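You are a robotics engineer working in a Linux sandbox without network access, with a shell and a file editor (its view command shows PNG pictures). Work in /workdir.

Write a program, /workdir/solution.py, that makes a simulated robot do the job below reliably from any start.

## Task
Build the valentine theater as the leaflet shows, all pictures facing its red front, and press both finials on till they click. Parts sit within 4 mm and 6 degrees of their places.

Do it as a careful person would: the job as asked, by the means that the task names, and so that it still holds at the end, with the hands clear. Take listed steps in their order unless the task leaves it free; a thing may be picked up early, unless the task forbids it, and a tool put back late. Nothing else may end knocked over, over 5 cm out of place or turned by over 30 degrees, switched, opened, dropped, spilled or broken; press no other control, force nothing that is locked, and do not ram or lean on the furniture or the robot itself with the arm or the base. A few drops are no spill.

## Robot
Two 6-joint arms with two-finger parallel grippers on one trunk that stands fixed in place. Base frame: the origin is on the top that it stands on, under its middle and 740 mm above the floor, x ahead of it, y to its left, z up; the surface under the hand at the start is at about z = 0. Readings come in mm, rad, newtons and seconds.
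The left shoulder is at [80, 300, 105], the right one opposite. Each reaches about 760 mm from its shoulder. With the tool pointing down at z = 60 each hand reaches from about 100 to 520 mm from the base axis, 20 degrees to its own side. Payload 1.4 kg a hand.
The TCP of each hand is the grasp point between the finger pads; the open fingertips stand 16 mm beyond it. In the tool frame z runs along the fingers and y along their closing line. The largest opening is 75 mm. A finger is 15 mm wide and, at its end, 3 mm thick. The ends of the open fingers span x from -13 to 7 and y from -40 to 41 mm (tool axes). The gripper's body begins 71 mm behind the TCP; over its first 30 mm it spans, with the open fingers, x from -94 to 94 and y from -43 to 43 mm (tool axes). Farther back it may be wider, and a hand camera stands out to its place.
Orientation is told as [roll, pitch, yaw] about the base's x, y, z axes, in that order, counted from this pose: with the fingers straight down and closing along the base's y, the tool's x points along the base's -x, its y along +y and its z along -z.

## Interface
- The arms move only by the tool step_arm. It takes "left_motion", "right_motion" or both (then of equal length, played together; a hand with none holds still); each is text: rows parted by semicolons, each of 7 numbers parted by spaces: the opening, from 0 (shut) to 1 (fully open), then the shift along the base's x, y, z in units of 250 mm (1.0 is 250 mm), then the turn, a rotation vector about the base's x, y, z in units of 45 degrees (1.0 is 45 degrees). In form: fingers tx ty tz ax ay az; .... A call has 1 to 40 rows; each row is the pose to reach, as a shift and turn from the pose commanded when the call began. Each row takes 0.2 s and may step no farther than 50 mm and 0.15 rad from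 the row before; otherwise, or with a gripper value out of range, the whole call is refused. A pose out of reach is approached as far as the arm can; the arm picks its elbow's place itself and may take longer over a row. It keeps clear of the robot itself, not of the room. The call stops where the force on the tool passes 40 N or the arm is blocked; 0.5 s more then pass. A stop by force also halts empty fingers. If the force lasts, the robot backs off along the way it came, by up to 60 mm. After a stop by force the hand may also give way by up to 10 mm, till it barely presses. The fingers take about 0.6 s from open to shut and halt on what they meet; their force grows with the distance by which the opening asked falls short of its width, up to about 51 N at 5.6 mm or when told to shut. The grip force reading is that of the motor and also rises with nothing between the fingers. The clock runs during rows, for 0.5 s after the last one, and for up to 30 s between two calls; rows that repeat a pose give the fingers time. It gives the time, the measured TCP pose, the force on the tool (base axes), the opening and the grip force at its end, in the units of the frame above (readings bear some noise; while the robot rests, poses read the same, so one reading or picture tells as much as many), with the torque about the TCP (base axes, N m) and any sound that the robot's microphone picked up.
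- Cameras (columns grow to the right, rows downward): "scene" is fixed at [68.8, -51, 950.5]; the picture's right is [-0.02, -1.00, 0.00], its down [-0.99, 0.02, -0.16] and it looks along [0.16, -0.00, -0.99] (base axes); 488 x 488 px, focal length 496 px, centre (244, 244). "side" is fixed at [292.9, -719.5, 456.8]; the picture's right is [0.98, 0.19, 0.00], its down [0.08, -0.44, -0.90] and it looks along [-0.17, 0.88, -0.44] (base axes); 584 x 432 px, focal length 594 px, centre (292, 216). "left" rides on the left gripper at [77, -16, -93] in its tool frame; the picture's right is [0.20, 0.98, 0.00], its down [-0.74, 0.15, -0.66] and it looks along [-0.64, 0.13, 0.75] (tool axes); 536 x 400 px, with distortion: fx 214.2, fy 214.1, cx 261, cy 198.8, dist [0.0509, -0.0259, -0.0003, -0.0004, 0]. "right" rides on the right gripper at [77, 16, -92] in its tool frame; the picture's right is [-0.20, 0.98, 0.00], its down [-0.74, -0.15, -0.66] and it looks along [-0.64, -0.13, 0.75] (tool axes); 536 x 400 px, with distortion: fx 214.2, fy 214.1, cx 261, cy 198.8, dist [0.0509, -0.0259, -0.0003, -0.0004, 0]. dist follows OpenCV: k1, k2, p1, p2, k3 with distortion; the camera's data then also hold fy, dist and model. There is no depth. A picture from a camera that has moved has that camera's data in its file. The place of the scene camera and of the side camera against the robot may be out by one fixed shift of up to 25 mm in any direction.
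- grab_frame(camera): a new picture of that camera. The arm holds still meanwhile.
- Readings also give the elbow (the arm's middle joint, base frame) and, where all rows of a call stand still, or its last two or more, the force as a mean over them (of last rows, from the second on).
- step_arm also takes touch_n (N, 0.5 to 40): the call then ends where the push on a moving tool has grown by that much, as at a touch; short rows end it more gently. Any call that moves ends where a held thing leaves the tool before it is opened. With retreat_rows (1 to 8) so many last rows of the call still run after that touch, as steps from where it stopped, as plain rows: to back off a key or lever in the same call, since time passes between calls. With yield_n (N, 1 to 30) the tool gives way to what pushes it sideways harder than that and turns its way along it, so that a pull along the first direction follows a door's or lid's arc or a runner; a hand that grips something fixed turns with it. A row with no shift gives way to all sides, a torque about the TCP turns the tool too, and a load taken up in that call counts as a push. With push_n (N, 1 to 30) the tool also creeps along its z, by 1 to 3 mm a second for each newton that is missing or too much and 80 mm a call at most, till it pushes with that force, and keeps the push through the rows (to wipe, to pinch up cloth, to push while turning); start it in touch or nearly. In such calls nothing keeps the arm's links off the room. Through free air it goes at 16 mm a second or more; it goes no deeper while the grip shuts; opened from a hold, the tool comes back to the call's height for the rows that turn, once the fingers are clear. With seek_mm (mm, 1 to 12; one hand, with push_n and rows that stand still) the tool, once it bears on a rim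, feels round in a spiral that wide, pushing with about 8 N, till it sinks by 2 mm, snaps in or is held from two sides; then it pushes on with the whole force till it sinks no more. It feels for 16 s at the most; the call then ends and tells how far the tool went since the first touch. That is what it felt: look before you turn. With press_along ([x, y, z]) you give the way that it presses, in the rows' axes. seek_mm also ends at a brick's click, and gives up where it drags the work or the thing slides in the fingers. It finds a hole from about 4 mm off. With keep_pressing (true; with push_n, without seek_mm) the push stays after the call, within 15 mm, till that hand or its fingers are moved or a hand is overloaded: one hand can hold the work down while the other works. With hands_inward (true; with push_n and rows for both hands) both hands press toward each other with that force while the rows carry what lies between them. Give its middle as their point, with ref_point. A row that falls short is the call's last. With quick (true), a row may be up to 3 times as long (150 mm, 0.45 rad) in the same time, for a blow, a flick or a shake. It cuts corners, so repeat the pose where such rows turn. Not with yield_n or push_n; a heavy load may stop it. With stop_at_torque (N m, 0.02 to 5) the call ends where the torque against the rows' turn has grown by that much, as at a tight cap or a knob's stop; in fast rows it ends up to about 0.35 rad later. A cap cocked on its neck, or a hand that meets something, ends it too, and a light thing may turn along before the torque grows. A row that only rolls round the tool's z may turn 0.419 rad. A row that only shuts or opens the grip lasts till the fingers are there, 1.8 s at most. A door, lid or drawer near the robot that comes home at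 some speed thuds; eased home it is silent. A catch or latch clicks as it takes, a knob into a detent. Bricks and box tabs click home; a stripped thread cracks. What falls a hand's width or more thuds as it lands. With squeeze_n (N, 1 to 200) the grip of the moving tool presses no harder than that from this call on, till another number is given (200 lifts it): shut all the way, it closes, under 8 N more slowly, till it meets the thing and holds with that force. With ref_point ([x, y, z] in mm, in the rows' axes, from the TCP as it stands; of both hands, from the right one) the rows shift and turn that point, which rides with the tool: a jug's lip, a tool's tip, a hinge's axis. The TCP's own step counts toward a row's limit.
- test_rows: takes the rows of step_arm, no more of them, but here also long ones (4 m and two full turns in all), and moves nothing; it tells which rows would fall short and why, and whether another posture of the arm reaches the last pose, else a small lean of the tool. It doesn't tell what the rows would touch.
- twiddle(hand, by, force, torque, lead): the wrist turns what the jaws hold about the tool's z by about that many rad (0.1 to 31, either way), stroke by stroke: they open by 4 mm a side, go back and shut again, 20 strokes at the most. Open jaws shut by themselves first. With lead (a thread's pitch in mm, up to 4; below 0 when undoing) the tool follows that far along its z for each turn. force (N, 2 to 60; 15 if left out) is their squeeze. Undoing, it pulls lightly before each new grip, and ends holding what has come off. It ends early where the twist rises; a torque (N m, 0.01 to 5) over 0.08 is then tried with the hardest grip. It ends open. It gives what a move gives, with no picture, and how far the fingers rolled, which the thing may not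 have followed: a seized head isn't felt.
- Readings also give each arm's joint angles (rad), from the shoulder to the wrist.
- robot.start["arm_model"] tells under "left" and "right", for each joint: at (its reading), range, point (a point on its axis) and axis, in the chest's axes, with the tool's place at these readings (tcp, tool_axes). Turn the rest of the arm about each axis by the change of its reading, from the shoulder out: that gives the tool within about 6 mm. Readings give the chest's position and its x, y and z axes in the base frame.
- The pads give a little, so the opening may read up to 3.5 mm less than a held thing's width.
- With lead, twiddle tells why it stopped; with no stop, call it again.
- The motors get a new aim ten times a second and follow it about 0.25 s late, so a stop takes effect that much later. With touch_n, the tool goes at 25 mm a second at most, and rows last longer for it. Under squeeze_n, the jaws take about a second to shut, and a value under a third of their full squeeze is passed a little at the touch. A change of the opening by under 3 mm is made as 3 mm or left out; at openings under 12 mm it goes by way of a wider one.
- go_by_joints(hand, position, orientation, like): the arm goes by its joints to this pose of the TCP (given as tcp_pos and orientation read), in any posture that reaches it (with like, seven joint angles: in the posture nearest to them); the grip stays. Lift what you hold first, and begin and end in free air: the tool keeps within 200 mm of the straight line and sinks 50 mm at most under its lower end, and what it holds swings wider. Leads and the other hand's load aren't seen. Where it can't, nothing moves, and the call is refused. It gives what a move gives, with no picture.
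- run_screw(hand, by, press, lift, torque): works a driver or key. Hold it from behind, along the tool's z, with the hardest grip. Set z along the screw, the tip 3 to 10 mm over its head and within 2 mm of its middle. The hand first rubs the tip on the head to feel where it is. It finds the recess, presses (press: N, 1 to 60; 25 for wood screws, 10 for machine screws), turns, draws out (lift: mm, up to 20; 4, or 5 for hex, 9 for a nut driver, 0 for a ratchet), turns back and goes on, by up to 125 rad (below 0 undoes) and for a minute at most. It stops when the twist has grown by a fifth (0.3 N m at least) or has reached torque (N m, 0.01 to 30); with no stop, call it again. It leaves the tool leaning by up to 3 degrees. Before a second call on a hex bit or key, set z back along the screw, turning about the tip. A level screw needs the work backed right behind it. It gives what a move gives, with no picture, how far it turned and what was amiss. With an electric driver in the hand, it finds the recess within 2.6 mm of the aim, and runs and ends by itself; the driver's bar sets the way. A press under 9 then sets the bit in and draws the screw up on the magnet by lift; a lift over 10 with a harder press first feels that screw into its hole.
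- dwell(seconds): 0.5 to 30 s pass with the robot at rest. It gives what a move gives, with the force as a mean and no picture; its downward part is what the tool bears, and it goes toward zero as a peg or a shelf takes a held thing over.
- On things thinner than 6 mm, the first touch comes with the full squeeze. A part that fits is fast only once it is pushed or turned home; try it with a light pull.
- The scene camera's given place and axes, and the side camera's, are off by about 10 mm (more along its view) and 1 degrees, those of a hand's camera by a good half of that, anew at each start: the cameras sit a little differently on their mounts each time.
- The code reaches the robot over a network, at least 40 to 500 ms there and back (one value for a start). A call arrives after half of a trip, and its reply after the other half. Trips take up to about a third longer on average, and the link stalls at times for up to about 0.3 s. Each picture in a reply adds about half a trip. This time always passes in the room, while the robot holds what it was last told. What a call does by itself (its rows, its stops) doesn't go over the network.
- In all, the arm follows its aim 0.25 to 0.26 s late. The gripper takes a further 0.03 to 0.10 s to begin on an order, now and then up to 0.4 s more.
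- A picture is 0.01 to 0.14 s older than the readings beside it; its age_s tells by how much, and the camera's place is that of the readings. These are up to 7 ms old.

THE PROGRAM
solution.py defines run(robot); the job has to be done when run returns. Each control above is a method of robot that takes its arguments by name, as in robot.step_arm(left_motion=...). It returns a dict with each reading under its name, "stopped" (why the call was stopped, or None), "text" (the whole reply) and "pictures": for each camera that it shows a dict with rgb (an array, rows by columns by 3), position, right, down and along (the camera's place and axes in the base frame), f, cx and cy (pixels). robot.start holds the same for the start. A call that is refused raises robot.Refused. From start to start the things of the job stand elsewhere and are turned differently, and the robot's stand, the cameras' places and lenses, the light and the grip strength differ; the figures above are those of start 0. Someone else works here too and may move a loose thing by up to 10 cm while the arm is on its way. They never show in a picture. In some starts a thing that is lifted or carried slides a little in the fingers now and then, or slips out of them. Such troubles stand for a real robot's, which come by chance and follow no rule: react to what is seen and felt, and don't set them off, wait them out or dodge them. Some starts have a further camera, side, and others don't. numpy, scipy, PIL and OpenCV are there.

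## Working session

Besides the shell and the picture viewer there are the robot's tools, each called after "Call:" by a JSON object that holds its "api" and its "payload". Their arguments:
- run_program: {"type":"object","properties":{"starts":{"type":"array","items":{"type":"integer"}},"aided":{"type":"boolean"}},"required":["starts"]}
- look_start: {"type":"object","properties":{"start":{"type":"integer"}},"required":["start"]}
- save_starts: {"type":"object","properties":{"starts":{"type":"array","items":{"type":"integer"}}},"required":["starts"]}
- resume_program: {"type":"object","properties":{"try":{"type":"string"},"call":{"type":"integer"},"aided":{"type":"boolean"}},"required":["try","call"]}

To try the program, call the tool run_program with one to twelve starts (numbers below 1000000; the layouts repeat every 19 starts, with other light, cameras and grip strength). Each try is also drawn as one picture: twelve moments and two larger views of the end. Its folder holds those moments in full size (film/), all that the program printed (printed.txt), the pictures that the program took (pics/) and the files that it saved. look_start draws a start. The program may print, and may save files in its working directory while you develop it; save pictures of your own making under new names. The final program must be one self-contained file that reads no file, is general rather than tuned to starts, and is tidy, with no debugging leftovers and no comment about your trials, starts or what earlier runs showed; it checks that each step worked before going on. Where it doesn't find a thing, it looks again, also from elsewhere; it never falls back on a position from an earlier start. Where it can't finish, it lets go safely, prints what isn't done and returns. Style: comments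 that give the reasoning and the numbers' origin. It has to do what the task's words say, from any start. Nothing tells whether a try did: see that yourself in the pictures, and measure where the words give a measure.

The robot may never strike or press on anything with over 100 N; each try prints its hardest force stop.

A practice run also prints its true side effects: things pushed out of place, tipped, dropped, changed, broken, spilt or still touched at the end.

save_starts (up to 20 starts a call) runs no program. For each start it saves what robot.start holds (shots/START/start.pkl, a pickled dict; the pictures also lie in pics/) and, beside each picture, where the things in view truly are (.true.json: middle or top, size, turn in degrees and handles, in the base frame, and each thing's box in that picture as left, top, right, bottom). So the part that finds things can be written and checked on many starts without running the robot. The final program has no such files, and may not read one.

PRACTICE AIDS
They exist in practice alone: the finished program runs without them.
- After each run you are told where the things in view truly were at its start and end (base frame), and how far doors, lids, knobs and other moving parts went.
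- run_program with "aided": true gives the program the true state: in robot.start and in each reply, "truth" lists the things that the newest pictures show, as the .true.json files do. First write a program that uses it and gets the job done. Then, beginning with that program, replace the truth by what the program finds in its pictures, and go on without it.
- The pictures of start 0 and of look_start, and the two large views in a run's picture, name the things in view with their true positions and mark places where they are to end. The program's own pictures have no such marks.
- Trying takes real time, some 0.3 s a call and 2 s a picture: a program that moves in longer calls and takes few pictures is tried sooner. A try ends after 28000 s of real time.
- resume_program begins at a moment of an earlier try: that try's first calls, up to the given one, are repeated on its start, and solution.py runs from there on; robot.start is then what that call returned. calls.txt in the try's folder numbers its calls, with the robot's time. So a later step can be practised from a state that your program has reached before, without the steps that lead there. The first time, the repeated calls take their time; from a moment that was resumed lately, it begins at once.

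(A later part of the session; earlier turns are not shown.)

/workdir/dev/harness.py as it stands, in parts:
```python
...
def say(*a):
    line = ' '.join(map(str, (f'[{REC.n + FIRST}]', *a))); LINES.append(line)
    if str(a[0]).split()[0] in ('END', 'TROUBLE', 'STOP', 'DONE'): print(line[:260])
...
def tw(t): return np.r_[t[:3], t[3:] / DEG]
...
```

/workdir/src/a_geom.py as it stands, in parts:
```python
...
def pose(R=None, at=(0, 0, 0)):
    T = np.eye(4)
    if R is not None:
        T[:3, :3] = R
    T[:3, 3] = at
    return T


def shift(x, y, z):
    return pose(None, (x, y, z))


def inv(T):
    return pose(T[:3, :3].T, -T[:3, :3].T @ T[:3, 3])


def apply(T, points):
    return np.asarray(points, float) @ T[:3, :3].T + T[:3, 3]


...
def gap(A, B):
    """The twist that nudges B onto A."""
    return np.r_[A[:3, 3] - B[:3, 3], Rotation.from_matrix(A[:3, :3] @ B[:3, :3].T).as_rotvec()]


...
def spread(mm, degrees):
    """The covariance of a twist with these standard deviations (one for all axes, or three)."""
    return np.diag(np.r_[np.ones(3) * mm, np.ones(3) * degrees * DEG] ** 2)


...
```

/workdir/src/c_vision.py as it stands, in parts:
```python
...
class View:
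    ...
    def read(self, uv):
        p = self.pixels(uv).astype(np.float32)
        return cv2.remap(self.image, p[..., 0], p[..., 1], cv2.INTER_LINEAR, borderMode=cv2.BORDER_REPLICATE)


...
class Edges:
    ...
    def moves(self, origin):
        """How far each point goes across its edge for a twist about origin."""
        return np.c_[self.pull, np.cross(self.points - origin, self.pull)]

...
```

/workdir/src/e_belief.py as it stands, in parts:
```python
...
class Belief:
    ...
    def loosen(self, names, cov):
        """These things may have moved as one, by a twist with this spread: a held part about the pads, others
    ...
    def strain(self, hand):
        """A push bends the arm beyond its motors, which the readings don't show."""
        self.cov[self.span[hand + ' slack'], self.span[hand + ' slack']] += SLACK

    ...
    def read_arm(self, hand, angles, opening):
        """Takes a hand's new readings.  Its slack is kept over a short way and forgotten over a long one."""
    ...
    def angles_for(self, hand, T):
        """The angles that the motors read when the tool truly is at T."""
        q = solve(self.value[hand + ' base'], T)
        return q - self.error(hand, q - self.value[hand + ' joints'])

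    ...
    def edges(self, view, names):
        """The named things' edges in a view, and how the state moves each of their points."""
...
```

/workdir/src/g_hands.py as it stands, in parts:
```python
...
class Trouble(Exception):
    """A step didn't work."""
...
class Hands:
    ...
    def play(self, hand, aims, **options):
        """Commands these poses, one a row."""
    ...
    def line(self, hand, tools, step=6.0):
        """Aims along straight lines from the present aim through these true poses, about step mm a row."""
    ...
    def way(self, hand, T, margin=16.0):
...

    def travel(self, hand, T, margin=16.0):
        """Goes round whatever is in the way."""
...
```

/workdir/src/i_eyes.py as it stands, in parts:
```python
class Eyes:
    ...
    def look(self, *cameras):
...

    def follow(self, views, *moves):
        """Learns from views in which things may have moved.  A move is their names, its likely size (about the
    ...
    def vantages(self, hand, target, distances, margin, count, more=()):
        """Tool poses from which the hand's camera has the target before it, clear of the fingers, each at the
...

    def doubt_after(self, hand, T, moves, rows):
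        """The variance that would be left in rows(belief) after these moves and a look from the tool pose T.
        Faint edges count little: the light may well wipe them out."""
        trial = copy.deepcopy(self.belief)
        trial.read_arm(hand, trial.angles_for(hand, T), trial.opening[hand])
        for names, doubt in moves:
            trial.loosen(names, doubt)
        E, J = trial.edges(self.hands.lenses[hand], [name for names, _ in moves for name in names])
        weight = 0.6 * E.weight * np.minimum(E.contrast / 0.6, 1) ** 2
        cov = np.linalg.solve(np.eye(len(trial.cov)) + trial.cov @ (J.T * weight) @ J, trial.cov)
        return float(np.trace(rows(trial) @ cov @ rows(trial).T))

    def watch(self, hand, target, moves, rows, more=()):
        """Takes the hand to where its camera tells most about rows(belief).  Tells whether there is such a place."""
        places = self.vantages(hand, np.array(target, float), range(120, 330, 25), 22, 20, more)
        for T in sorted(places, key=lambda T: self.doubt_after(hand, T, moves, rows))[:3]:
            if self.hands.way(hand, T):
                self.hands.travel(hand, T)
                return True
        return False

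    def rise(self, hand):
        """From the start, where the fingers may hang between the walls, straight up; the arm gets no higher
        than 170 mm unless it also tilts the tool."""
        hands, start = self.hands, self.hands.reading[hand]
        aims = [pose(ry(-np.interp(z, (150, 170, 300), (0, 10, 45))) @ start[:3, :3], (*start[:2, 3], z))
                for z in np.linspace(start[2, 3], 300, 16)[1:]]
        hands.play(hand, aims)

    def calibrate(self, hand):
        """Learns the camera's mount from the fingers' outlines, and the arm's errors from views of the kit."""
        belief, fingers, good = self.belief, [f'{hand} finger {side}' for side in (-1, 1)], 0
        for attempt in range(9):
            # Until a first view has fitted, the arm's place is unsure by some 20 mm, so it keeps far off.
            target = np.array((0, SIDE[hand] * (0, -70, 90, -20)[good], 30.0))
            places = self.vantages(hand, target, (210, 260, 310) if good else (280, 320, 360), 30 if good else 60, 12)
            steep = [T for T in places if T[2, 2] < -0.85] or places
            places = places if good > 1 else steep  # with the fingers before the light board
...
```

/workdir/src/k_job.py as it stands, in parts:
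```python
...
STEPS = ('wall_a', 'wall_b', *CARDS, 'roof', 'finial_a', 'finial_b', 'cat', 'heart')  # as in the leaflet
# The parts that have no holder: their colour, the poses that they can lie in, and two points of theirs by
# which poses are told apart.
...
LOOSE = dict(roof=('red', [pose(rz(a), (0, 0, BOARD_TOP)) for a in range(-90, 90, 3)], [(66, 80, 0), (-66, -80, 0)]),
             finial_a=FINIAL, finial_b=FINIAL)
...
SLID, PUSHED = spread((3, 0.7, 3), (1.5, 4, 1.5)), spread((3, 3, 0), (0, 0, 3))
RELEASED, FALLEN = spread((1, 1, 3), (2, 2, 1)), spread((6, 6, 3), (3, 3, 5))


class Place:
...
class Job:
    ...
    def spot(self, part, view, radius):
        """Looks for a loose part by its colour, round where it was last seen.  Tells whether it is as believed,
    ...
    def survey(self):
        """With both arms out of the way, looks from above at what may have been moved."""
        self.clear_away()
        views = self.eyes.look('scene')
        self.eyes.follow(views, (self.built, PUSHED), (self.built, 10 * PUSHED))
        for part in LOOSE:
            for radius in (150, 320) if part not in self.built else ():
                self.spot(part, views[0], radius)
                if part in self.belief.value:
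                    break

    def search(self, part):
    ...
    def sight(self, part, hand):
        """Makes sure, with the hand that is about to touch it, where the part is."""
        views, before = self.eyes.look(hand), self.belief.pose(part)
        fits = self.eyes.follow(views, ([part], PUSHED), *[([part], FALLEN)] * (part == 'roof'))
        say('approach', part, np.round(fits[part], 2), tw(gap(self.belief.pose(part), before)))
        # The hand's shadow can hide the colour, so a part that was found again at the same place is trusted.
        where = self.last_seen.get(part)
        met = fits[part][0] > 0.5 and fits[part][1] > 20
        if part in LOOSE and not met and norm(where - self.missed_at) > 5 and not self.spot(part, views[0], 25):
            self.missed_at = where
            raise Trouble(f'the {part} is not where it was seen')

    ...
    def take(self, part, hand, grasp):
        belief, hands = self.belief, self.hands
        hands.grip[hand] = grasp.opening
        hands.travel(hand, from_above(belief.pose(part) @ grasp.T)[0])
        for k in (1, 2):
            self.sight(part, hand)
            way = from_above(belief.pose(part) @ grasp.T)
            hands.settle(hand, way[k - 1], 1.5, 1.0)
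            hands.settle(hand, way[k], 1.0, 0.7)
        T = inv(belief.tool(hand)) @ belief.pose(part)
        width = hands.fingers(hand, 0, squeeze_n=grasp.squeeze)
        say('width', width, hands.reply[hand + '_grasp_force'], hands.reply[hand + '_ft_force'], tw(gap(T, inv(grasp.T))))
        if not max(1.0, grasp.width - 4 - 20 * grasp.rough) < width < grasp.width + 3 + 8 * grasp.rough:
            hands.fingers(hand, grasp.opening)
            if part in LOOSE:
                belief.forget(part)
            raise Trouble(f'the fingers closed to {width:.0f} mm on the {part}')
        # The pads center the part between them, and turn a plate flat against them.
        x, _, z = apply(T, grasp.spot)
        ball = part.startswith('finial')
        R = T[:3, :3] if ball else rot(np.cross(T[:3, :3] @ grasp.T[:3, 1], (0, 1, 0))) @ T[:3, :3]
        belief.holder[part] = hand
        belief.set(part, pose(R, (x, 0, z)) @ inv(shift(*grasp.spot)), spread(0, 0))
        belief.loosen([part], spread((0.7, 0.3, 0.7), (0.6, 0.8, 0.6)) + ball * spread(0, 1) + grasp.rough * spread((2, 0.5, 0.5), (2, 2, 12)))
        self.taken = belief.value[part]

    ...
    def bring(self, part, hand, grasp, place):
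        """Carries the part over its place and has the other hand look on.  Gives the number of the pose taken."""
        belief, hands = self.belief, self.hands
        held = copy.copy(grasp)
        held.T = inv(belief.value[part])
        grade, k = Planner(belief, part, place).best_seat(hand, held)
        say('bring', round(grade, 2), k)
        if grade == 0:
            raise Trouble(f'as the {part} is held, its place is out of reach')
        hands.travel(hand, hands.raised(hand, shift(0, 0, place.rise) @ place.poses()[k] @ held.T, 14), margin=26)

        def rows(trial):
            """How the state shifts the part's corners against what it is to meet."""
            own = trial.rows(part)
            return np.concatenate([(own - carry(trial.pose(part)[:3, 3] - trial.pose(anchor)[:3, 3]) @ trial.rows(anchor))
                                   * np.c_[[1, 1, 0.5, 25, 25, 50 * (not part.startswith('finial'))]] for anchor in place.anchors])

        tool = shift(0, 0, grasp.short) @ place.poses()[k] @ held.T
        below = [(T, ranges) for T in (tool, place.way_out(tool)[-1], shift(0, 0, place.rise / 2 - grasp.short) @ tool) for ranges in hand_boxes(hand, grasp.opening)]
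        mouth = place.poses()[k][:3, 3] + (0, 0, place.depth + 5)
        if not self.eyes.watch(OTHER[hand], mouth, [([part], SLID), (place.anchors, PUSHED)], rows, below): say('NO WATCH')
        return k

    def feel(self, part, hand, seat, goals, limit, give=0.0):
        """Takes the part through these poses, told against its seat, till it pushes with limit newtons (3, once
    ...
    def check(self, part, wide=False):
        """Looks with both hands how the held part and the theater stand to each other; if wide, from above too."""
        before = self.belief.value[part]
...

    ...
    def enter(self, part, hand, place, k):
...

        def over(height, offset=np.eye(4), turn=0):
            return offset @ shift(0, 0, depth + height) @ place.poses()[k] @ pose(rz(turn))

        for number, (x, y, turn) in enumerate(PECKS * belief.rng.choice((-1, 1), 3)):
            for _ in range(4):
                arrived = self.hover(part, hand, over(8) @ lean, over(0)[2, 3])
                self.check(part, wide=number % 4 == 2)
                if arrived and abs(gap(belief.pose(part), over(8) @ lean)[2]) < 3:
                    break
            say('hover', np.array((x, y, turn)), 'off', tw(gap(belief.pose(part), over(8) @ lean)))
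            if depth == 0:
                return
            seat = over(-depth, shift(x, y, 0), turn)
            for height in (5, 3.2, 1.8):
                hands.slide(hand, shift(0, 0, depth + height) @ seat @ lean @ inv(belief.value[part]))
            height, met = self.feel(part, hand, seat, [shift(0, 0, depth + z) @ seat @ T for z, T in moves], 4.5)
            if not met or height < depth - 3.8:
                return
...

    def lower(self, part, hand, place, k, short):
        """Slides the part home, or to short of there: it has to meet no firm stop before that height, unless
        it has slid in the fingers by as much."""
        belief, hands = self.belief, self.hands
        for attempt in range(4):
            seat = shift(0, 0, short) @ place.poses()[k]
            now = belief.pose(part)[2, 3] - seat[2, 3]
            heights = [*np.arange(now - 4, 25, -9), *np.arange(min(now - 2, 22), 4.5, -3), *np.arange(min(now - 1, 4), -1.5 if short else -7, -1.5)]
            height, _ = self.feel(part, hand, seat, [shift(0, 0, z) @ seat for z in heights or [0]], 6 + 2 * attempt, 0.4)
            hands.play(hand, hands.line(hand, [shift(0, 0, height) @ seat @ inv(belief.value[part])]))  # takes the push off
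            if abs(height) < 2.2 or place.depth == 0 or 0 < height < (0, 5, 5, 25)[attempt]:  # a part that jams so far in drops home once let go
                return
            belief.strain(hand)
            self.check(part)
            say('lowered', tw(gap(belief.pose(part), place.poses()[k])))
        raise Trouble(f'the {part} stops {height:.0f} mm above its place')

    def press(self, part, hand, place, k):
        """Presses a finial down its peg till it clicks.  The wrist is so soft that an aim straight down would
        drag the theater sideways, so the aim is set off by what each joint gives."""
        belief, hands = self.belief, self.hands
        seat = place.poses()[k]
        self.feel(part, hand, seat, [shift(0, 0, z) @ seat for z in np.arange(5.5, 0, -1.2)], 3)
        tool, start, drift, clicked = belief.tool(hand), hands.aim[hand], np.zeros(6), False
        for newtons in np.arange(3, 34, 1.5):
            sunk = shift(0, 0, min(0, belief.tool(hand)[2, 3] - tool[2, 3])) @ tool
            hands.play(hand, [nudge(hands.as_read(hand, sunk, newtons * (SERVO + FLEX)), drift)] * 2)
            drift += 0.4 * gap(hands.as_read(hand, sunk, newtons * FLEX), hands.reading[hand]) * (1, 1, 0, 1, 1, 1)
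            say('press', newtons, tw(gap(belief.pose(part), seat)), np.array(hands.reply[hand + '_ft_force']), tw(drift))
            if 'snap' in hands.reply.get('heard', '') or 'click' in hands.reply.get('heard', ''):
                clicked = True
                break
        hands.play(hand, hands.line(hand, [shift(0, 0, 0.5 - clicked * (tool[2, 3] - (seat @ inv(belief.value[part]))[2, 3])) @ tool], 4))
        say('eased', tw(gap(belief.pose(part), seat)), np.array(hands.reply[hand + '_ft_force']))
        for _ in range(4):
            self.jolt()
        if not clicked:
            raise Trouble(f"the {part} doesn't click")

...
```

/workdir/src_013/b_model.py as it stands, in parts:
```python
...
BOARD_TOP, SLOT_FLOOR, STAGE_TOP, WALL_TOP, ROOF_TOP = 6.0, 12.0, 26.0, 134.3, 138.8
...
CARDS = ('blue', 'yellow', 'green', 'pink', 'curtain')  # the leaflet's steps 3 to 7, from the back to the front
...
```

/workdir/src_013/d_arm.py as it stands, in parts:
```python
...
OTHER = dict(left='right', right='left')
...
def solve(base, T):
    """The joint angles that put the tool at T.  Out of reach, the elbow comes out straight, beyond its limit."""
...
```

```bash
cd /workdir; cp -r src src_016; python3 - <<'EOF'
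import re
def sub(f,a,b):
    s=open(f).read(); assert s.count(a)==1,(f,a,s.count(a)); open(f,'w').write(s.replace(a,b))
f='src/i_eyes.py'
s=open(f).read()
i,j=s.index('    def doubt_after'),s.index('    def rise')
s=s[:i]+'''    def watch(self, hand, target, moves, rows, more=()):
        """Takes the hand to where its camera adds most to what the other hand's tells about rows(belief), if
        things have made these moves.  Where there is no such place, it stays."""
        def looked(trial, camera):
            """The covariance that a look would leave.  Faint edges count little: the light may wipe them out."""
            E, J = trial.edges(self.hands.lenses[camera], [name for names, _ in moves for name in names])
            weight = 0.6 * E.weight * np.minimum(E.contrast / 0.6, 1) ** 2
            return np.linalg.solve(np.eye(len(trial.cov)) + trial.cov @ (J.T * weight) @ J, trial.cov)

        def doubt(T):
            trial = copy.deepcopy(moved)
            trial.read_arm(hand, trial.angles_for(hand, T), trial.opening[hand])
            return np.trace(rows(trial) @ looked(trial, hand) @ rows(trial).T)

        moved = copy.deepcopy(self.belief)
        for move in moves:
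            moved.loosen(*move)
        moved.cov = looked(moved, OTHER[hand])
        places = self.vantages(hand, np.array(target, float), range(120, 330, 25), 22, 40, more)
        place = next((T for T in sorted(places, key=doubt)[:6] if self.hands.way(hand, T)), None)
        say('watch', len(places), None if place is None else (round(doubt(place), 2), apply(place, self.belief.value[hand + ' camera'][:3, 3])))
        if place is not None:
            self.hands.travel(hand, place)

'''+s[j:]
open(f,'w').write(s)
f='src/k_job.py'
sub(f,"""        if not self.eyes.watch(OTHER[hand], mouth, [([part], SLID), (place.anchors, PUSHED)], rows, below): say('NO WATCH')
""","""        self.eyes.watch(OTHER[hand], mouth, [([part], SLID), (place.anchors, PUSHED)], rows, below)
        self.check(part)  # while it is still above the pegs, which the middle card clears by only 0.5 mm
""")
sub(f,"""RELEASED, FALLEN = spread((1, 1, 3), (2, 2, 1)), spread((6, 6, 3), (3, 3, 5))
""","""RELEASED, FALLEN = spread((1, 1, 3), (2, 2, 1)), spread((6, 6, 3), (3, 3, 5))
LEANT = spread((0.3, 0.3, 0), (0, 2, 0.2))  # a sheet sways in its holder, whose slot is 1.2 mm wider
""")
sub(f,"""        views = self.eyes.look('scene')
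        self.eyes.follow(views, (self.built, PUSHED), (self.built, 10 * PUSHED))
        for part in LOOSE:
            for radius in (150, 320) if part not in self.built else ():
                self.spot(part, views[0], radius)
                if part in self.belief.value:
                    break
""","""        belief, views = self.belief, self.eyes.look('scene')
        for part in SHEETS:
            if part in belief.value and part not in self.built:
                belief.loosen([part], LEANT / 9)
        self.eyes.follow(views, (self.built, PUSHED), (self.built, 10 * PUSHED))
        for part in LOOSE:
            if part not in belief.value or belief.pose(part)[2, 3] < WALL_TOP - 10:  # not on top of the theater
                for radius in (150, 320):
                    self.spot(part, views[0], radius)
                    if part in belief.value:
                        break
""")
sub(f,"""fits = self.eyes.follow(views, ([part], PUSHED), *[([part], FALLEN)] * (part == 'roof'))""",
"""fits = self.eyes.follow(views, ([part], LEANT if part in SHEETS else PUSHED), *[([part], FALLEN)] * (part == 'roof'))""")
sub(f,"""# The parts that have no holder:""","""SHEETS = (*CARDS, 'cat', 'heart')
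# The parts that have no holder:""")
sub(f,"spread((0.7, 0.3, 0.7), (0.6, 0.8, 0.6))","spread((0.9, 0.3, 0.9), (0.6, 0.8, 0.6))")
sub(f,"""                if arrived and abs(gap(belief.pose(part), over(8) @ lean)[2]) < 3:
                    break
""","""                if arrived and np.abs(gap(belief.pose(part), over(8) @ lean) * (1, 1, 1, 60, 60, 60)).max() < 3:
                    break
            else:
                raise Trouble(f"the {part} doesn't come to rest over its place")
""")
s=open(f).read()
i,j=s.index('    def lower'),s.index('    def press')
s=s[:i]+'''    def lower(self, part, hand, place, k, short):
        """Slides the part home, or to short of there.  A part that stops a little higher is askew, and drops home
        once let go.  A card that stops much higher runs beside a groove, and more force would spread the walls."""
        belief, hands = self.belief, self.hands
        for allowed in (2.2, 2.2, 5):
            seat = shift(0, 0, short) @ place.poses()[k]
            now = belief.pose(part)[2, 3] - seat[2, 3]
            heights = [*np.arange(now - 4, 25, -9), *np.arange(min(now - 2, 22), 4.5, -3), *np.arange(min(now - 1, 4), -1.5 if short else -7, -1.5)]
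            height, _ = self.feel(part, hand, seat, [shift(0, 0, z) @ seat for z in heights or [0]], 4.5 + allowed / 1.5, 0.4)
            hands.play(hand, hands.line(hand, [shift(0, 0, height) @ seat @ inv(belief.value[part])]))  # takes the push off
            if -4.5 < height < allowed or place.depth == 0:
                return
            belief.strain(hand)
            if height > 15:
                break
            self.check(part)
            say('lowered', tw(gap(belief.pose(part), place.poses()[k])))
        raise Trouble(f'the {part} stops {height:.0f} mm above its place')

'''+s[j:]
open(f,'w').write(s)
EOF
cat dev/full.py dev/harness.py; cat src/j_grasps.py
```

```text
def main(robot):
    if CHECKPOINT: J = restore(robot)
    else: J = Job(robot); J.prepare()
    try:
        for part in STEPS:
            if not J.build(part) and not part.startswith('finial'): raise Trouble('gave up ' + part)
            say('cpu', round(time.process_time()))
    except Trouble as t:
        say('END', t); mark(J, 'trouble')
        J.eyes.look('left', 'right'); J.clear_away(); J.eyes.look('scene'); return
    J.clear_away(); say('DONE', set(STEPS) - set(J.built))
def run(robot):
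    logged(robot, main)
import pickle, time, zlib, base64, traceback
np.set_printoptions(precision=2, suppress=True, linewidth=200)
class Rec:
    """Logs every call; pictures are kept as PNG files by the runner, so only their data go into the log."""
    def __init__(s, robot):
        s._r = robot; s.start = robot.start; s.Refused = robot.Refused; s.log = []; s.n = 0; s.states = []; s.truth = {}; s.marks = {}
        s.keep(robot.start)
    def keep(s, r):
        if r.get('truth'): s.truth = r['truth']
    def __getattr__(s, name):
        def call(**kw):
            r = getattr(s._r, name)(**kw); s.n += 1; s.keep(r)
            q = dict(r)
            if q.get('pictures'):
                q['pictures'] = {c: dict(p, rgb=cv2.imencode('.jpg', p['rgb'], [cv2.IMWRITE_JPEG_QUALITY, 97, cv2.IMWRITE_JPEG_SAMPLING_FACTOR, cv2.IMWRITE_JPEG_SAMPLING_FACTOR_444])[1]) for c, p in q['pictures'].items()}
            s.log.append((name, kw, q))
            for k in r:
                if 'out of reach' in k or 'sound' in k or 'heard' in k or (k == 'stopped' and r[k]): say('STOP' if k != 'heard' else 'heard', k, r[k])
            return r
        return call
REC = None
def dump(b): return dict(value=dict(b.value), cov=b.cov.astype(np.float32), span=dict(b.span), holder=dict(b.holder), angles=dict(b.angles), opening=dict(b.opening), play=dict(b.play), mast=getattr(b, 'mast', None))
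_see = Belief.see
def see(self, views, unsure=(), names=None):
    before = dump(self); f = _see(self, views, unsure, names)
    if REC is not None and hasattr(self, 'mast'):
        REC.states.append(dict(n=REC.n, cams=[v.name for v in views], unsure=unsure, names=names, before=before, after=dict(self.value), fit=f))
    return f
Belief.see = see
LINES = []
def say(*a):
    line = ' '.join(map(str, (f'[{REC.n + FIRST}]', *a))); LINES.append(line)
    if str(a[0]).split()[0] in ('END', 'TROUBLE', 'STOP', 'DONE'): print(line[:260])
def desc(g):
    z=g.T[:3,2]; return 'hd%d t%d at%s'%(round(math.atan2(-g.T[0,1],g.T[1,1])/DEG),round(math.acos(-z[2])/DEG),tuple(g.spot))
def tw(t): return np.r_[t[:3], t[3:] / DEG]
def logged(robot, main):
    global REC
    REC = Rec(robot)
    try: main(REC)
    except Exception: print(traceback.format_exc(limit=-3))
    finally:
        st = dict(robot.start); open('said.txt', 'w').write('\n'.join(LINES) + '\n')
        pickle.dump(dict(start=st, log=REC.log, states=REC.states, marks=REC.marks, first=FIRST), open('log.pkl', 'wb'))

FIRST = 0
CHECKPOINT = None
def plain(job):
    H = job.hands
    return dict(belief={k: v for k, v in job.belief.__dict__.items()},
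                hands={k: v for k, v in H.__dict__.items() if k not in ('robot', 'belief', 'lenses', 'reply')},
                lenses={h: dict(v.__dict__, image=v.image.shape, blank=None) for h, v in H.lenses.items()},
                job={k: v for k, v in job.__dict__.items() if k not in ('belief', 'hands', 'eyes')})
def mark(job, label=''):
    REC.marks[REC.n + FIRST] = (label, zlib.compress(pickle.dumps(plain(job)))); say('mark', label)
def restore(robot):
    d = pickle.loads(zlib.decompress(base64.b64decode(CHECKPOINT)))
    job = Job.__new__(Job); job.belief = Belief(); job.belief.__dict__.update(d['belief'])
    H = job.hands = Hands.__new__(Hands); H.__dict__.update(d['hands']); H.robot = robot; H.belief = job.belief; H.reply = robot.start; H.lenses = {}
    for h, v in d['lenses'].items():
        H.lenses[h] = View.__new__(View); H.lenses[h].__dict__.update(v, image=np.zeros(v['image'], np.float32), blank=np.zeros(v['image'][:2], bool), gain=v.get('gain', 1))
    job.eyes = Eyes(H); job.__dict__.update(d['job'])
    return job

# ---------------------------------------------------------------- how to hold each part

LYING = 84.4  # a finial's tilt on its side, from its ball's and its foot's radius


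def slant(closing, tilt, roll=0):
    """The tool's axes.  At closing 0 the fingers shut along y; tilt leans them toward +x, roll toward +y."""
    return rz(closing) @ ry(-tilt) @ rx(roll) @ DOWN


class Grasp:
    """A way to hold a part: the tool's pose in the part's frame, what lies between the pads, and how wide the
    fingers go on and off it.  The spot comes to lie past the TCP by deep; the pads' middle is at 5 mm.
    With short, the part is let go that far above its seat.  A rough grasp only serves to move it elsewhere."""

    def __init__(self, R, spot, width, opening, cost=0.0, squeeze=200, deep=5, short=0, rough=False):
        self.T = pose(R, np.array(spot) - deep * R[:, 2])
        self.spot, self.width, self.opening, self.cost = spot, width, opening, cost
        self.squeeze, self.short, self.rough = squeeze, short, rough


def grasps(part):
    """The arms get a tool no higher than 170 mm unless it is tilted, so most grasps are.  Plates are held by
    their faces, near the top, the tool tilted in their plane."""
    along_x, along_y = (90, -90), (0, 180)
    if part.startswith('wall'):
        return [Grasp(slant(c, tilt), (x, 0, 106), 13, 34, abs(x) / 100 + abs(tilt - 40) / 200) for c in along_y
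                for tilt in range(10, 80, 10) for x in (-20, 0, 20)]
    if part in CARDS:
        # Where the hand would meet a wall, the grooves guide the card down the last bit by themselves.
        return [Grasp(slant(c, tilt), (0, y, z), 3, 15, abs(y) / 100 + (0.5 + short / 100) * (short > 0), short=short) for c in along_x
                for tilt in range(25, 70, 3) for y in range(-39, 40, 13) for z, short in ((98, 0), (98, 14), (86, 28))]
    if part == 'roof':
        return ([Grasp(slant(c, tilt), (0, y, 20), 18, 42, abs(y) / 100) for c in along_x for tilt in range(10, 60, 6) for y in (-18, 0, 18)]
                + [Grasp(slant(c, tilt), (0, 0, 20), 60, OPEN, 0.4) for c in along_y for tilt in range(10, 60, 6)])
    if part == 'heart':
        return [Grasp(slant(c, tilt), (0, y, z), 3, 20, 0.1 * (y != 0) + abs(tilt - 40) / 300) for c in along_x
                for tilt in range(15, 95, 10) for y, z in ((0, 43), (-15, 46), (15, 46))]
    if part == 'cat':
        # In its slot it stands too near the roof for a finger behind it, so it has to be held by its edges there.
        return ([Grasp(slant(c, tilt), (0, 0, z), 22, 42, squeeze=25) for c in along_y for tilt in range(35, 80, 5) for z in (49.5, 68)]
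                + [Grasp(slant(c, tilt), (0, 0, 64), 3, 18) for c in along_x for tilt in range(-10, 70, 10)])
    # A finial is held at the fingers' ends, or these would meet the board beside one that lies.  Where there is
    # little room, a lying one is taken askew, which turns it a bit, or from end to end.
    ball, tilts = (0, 0, BALL_Z), (-15, 0, 12, 24, 36)
    return ([Grasp(slant(c, tilt), ball, 20, 36, abs(abs(tilt) - 35) / 200, deep=9) for c in range(0, 360, 15) for tilt in range(25, 130, 10)]
            + [Grasp(ry(-LYING) @ slant(c + askew, tilt, roll), ball, 20, 29 + abs(askew) / 5, (abs(askew) + abs(roll)) / 100,
                     deep=9 + abs(tilt) / 15 + abs(roll) / 5, rough=True)
               for c in along_y for askew in range(-45, 46, 15) for tilt in tilts for roll in ((-12, 0, 12) if abs(tilt) < 13 else (0,))]
            + [Grasp(ry(-LYING) @ slant(c + askew, tilt), (0, 0, 17), 34, 45, 0.4 + abs(askew) / 50, deep=9 + abs(tilt) / 15, rough=True)
               for c in along_x for askew in (-12, 0, 12) for tilt in tilts])


def from_above(T):
    """The tool's poses on its way down to T, and up from it."""
    return [shift(0, 0, z) @ T for z in (26, 13, 0)]


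def withdrawal(T):
    """The tool's poses on its way off a seated part."""
    return [shift(0, 0, 24 * share) @ T @ shift(0, 0, -20 * share) for share in (0, 0.3, 0.6, 1)]


def lying(degrees):
    """A finial on its side, its ball toward this heading and its middle over the origin."""
    return pose(rz(degrees) @ ry(LYING), (0, 0, BOARD_TOP + 9.6)) @ shift(0, 0, -17)


def off_board(point):
    """How far a point lies beyond the board's edge; below 0 on the board."""
    return float((np.abs(point[:2]) - (160, 300)).max())


class Planner:
    """Chooses hands and grasps so that a part gets to its place, which it enters from above."""
    FORK = 10  # the opening for pushing: two points of touch steer better than one

    def __init__(self, belief, part, place):
        self.belief, self.part, self.grasps = belief, part, grasps(part)
        self.spaces, self.known = {}, {}
        self.seats, self.place, self.note = place.poses(), place, ''
        self.others = Blocks([(belief.pose(name), ranges) for name in belief.things() if name != part
                              for ranges in SHAPES[name].boxes[name in ('room', 'board'):]])  # all but the ground

    def grade(self, hand, opening, tools, top):
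        """From 0 (won't do) to 2 (joints and fingers have all the room that they need); top need only be reached."""
        key = (hand, opening, len(tools), *np.round(np.ravel([top, tools[0]]), 1))  # a round part's seats and grasps repeat
            if key[:2] not in self.spaces:
                self.spaces[key[:2]] = Space(self.belief, hand, opening, without=(self.part, OTHER[hand]))
            space = self.spaces[key[:2]]
            high = leeway(solve(space.base, top) - self.belief.value[hand + ' joints'])
            free, clear = space.rating(tools) if high > 0 else (0, 0)
            self.known[key] = (min(free / 0.3, high / 0.3, 1) + min(clear / 8, 1)) * (free > 0 and clear > 1.5)

    def best_seat(self, hand, grasp):
        """The grade of the seat that this hand reaches best with this grasp, and its number."""
        grades = [self.grade(hand, grasp.opening, self.place.way_out(shift(0, 0, grasp.short) @ T), shift(0, 0, self.place.rise) @ T)
                  for T in (seat @ grasp.T for seat in self.seats)]
        return max(grades), int(np.argmax(grades))

    def reach(self, hand, grasp, P):
        """The grade for taking the part at P, or for putting it down there; lower if the hand's camera can't see it."""
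        tools = from_above(P @ grasp.T)
        grade = self.grade(hand, grasp.opening, tools, tools[0])
        if grade > 0:
            eye = apply(tools[1], self.belief.value[hand + ' camera'][:3, 3])
            grade *= 0.7 if self.others.distance(np.linspace(eye, apply(P, grasp.spot), 16)[:-2]).min() < 4 else 1
        return grade

    def best(self, P, grades):
        """The best (worth, hand, grasp) for reaching the part at P, among grasps that have these other grades."""
        plans = [(0, None, None)]
        for hand in SIDE:
            for k in np.flatnonzero(grades[hand]):
                pair = self.reach(hand, self.grasps[k], P), grades[hand][k]
                if pair[0] > 0:
                    plans.append((1 + min(pair) + 0.2 * max(pair) - self.grasps[k].cost, hand, self.grasps[k]))
        return max(plans, key=lambda plan: plan[0])

    def rests(self):
        """Other places where the part could be put down for a while.  A finial gets room to roll a little."""
        rng, now, rolls = self.belief.rng, self.belief.pose(self.part), self.part.startswith('finial')
        if self.part in ('cat', 'heart'):
            yield from (shift(x, y, BOARD_TOP) for x in RACK.values() for y in (-150, -240))
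        for _ in range(100000 * self.part.startswith(('wall', 'finial', 'roof'))):
            turn = rng.uniform(0, 360)
            P = shift(*rng.uniform((-150, -290), (150, 290)), 0) @ (lying(turn) if rolls else pose(rz(turn), (0, 0, BOARD_TOP)))
            cloud = apply(P, SHAPES[self.part].cloud)
            if ((np.abs(cloud[:, :2]) < np.subtract((152, 292), 10 * rolls)).all() and norm(P[:2, 3] - now[:2, 3]) < 400
                    and self.others.distance(cloud).min() > 14 + 10 * rolls):
                yield P

    def plan(self):
        """The hand and grasp to pick the part up with, and where to put it down and take it anew if no grasp
        serves both where it is and at its seat.  None if that can't be done either."""
        now = self.belief.pose(self.part)
        seating = {hand: [0 if grasp.rough else self.best_seat(hand, grasp)[0] for grasp in self.grasps] for hand in SIDE}
        worth, hand, grasp = self.best(now, seating)
        if worth > 0:
            self.note = round(worth, 2)
            return hand, grasp, None
        picking = {hand: np.array([self.reach(hand, grasp, now) for grasp in self.grasps]) for hand in SIDE}
        best = (0,)
        for number, rest in enumerate(self.rests() if np.any(list(picking.values())) else ()):
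            if best[0] > max(0, 3.1 - number / 1000) or number > 3000:
                break
            first = self.best(rest, picking)
            if first[0] > best[0]:
                best = max(best, (min(first[0], self.best(rest, seating)[0]), *first[1:], rest), key=lambda plan: plan[0])
        self.note = round(best[0], 2), number if len(best) > 1 else 0
        return best[1:] or None

    def sweep(self):
        """For a finial that can't be taken where it is: a hand, and the tool's poses that push it to more room."""
        rng, P = self.belief.rng, self.belief.pose(self.part)
        cloud, middle = apply(P, SHAPES[self.part].cloud), apply(P, (0, 0, 17))
        middle[2] = 9.6 + BOARD_TOP * (off_board(middle) < 0)
        tips, least, best = hand_balls('left', self.FORK)[:2 * len(FINGER_CLOUD), :3], min(9, self.others.distance(middle[None])[0] - 1), (0,)
        for _ in range(6000):
            way, length = rz(rng.uniform(0, 360))[:, 0], rng.uniform(20, 120)
            track = middle + np.outer(np.linspace(0, length, 13), way)
            low, high = self.others.distance(track[-1] + np.array([(0, 0, 0), (0, 0, 70)]))
            worth = min(low, 35) + min(high, 100) / 2 - length / 20
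            if worth < best[0] or self.others.distance(track).min() < least or off_board(track[-1]) * np.sign(off_board(middle)) < 15:
                continue
            R = slant(rng.uniform(0, 360), rng.uniform(-15, 35), rng.uniform(-35, 35))
            T = pose(R, middle - R @ (0, 0, 10))
            ends = apply(T, tips)
            T = shift(0, 0, middle[2] - 6.6 - ends[:, 2].min()) @ T  # the fingertips 3 mm over the ground
            behind = (cloud @ way).min() - (ends[ends[:, 2] < ends[:, 2].min() + 18] @ way).max()
            tools = from_above(shift(*(behind - 5) * way) @ T) + [shift(*(behind * way + point - middle)) @ T for point in track[1:]]
            tools.append(shift(0, 0, 26) @ shift(*-3 * way) @ tools[-1])
            for hand in SIDE:
                if self.grade(hand, self.FORK, tools, tools[0]) > 0.6:
                    best = worth, hand, tools
        if best[0] == 0:
            raise Trouble(f'no hand can get at the {self.part}')
        return best[1:]
```

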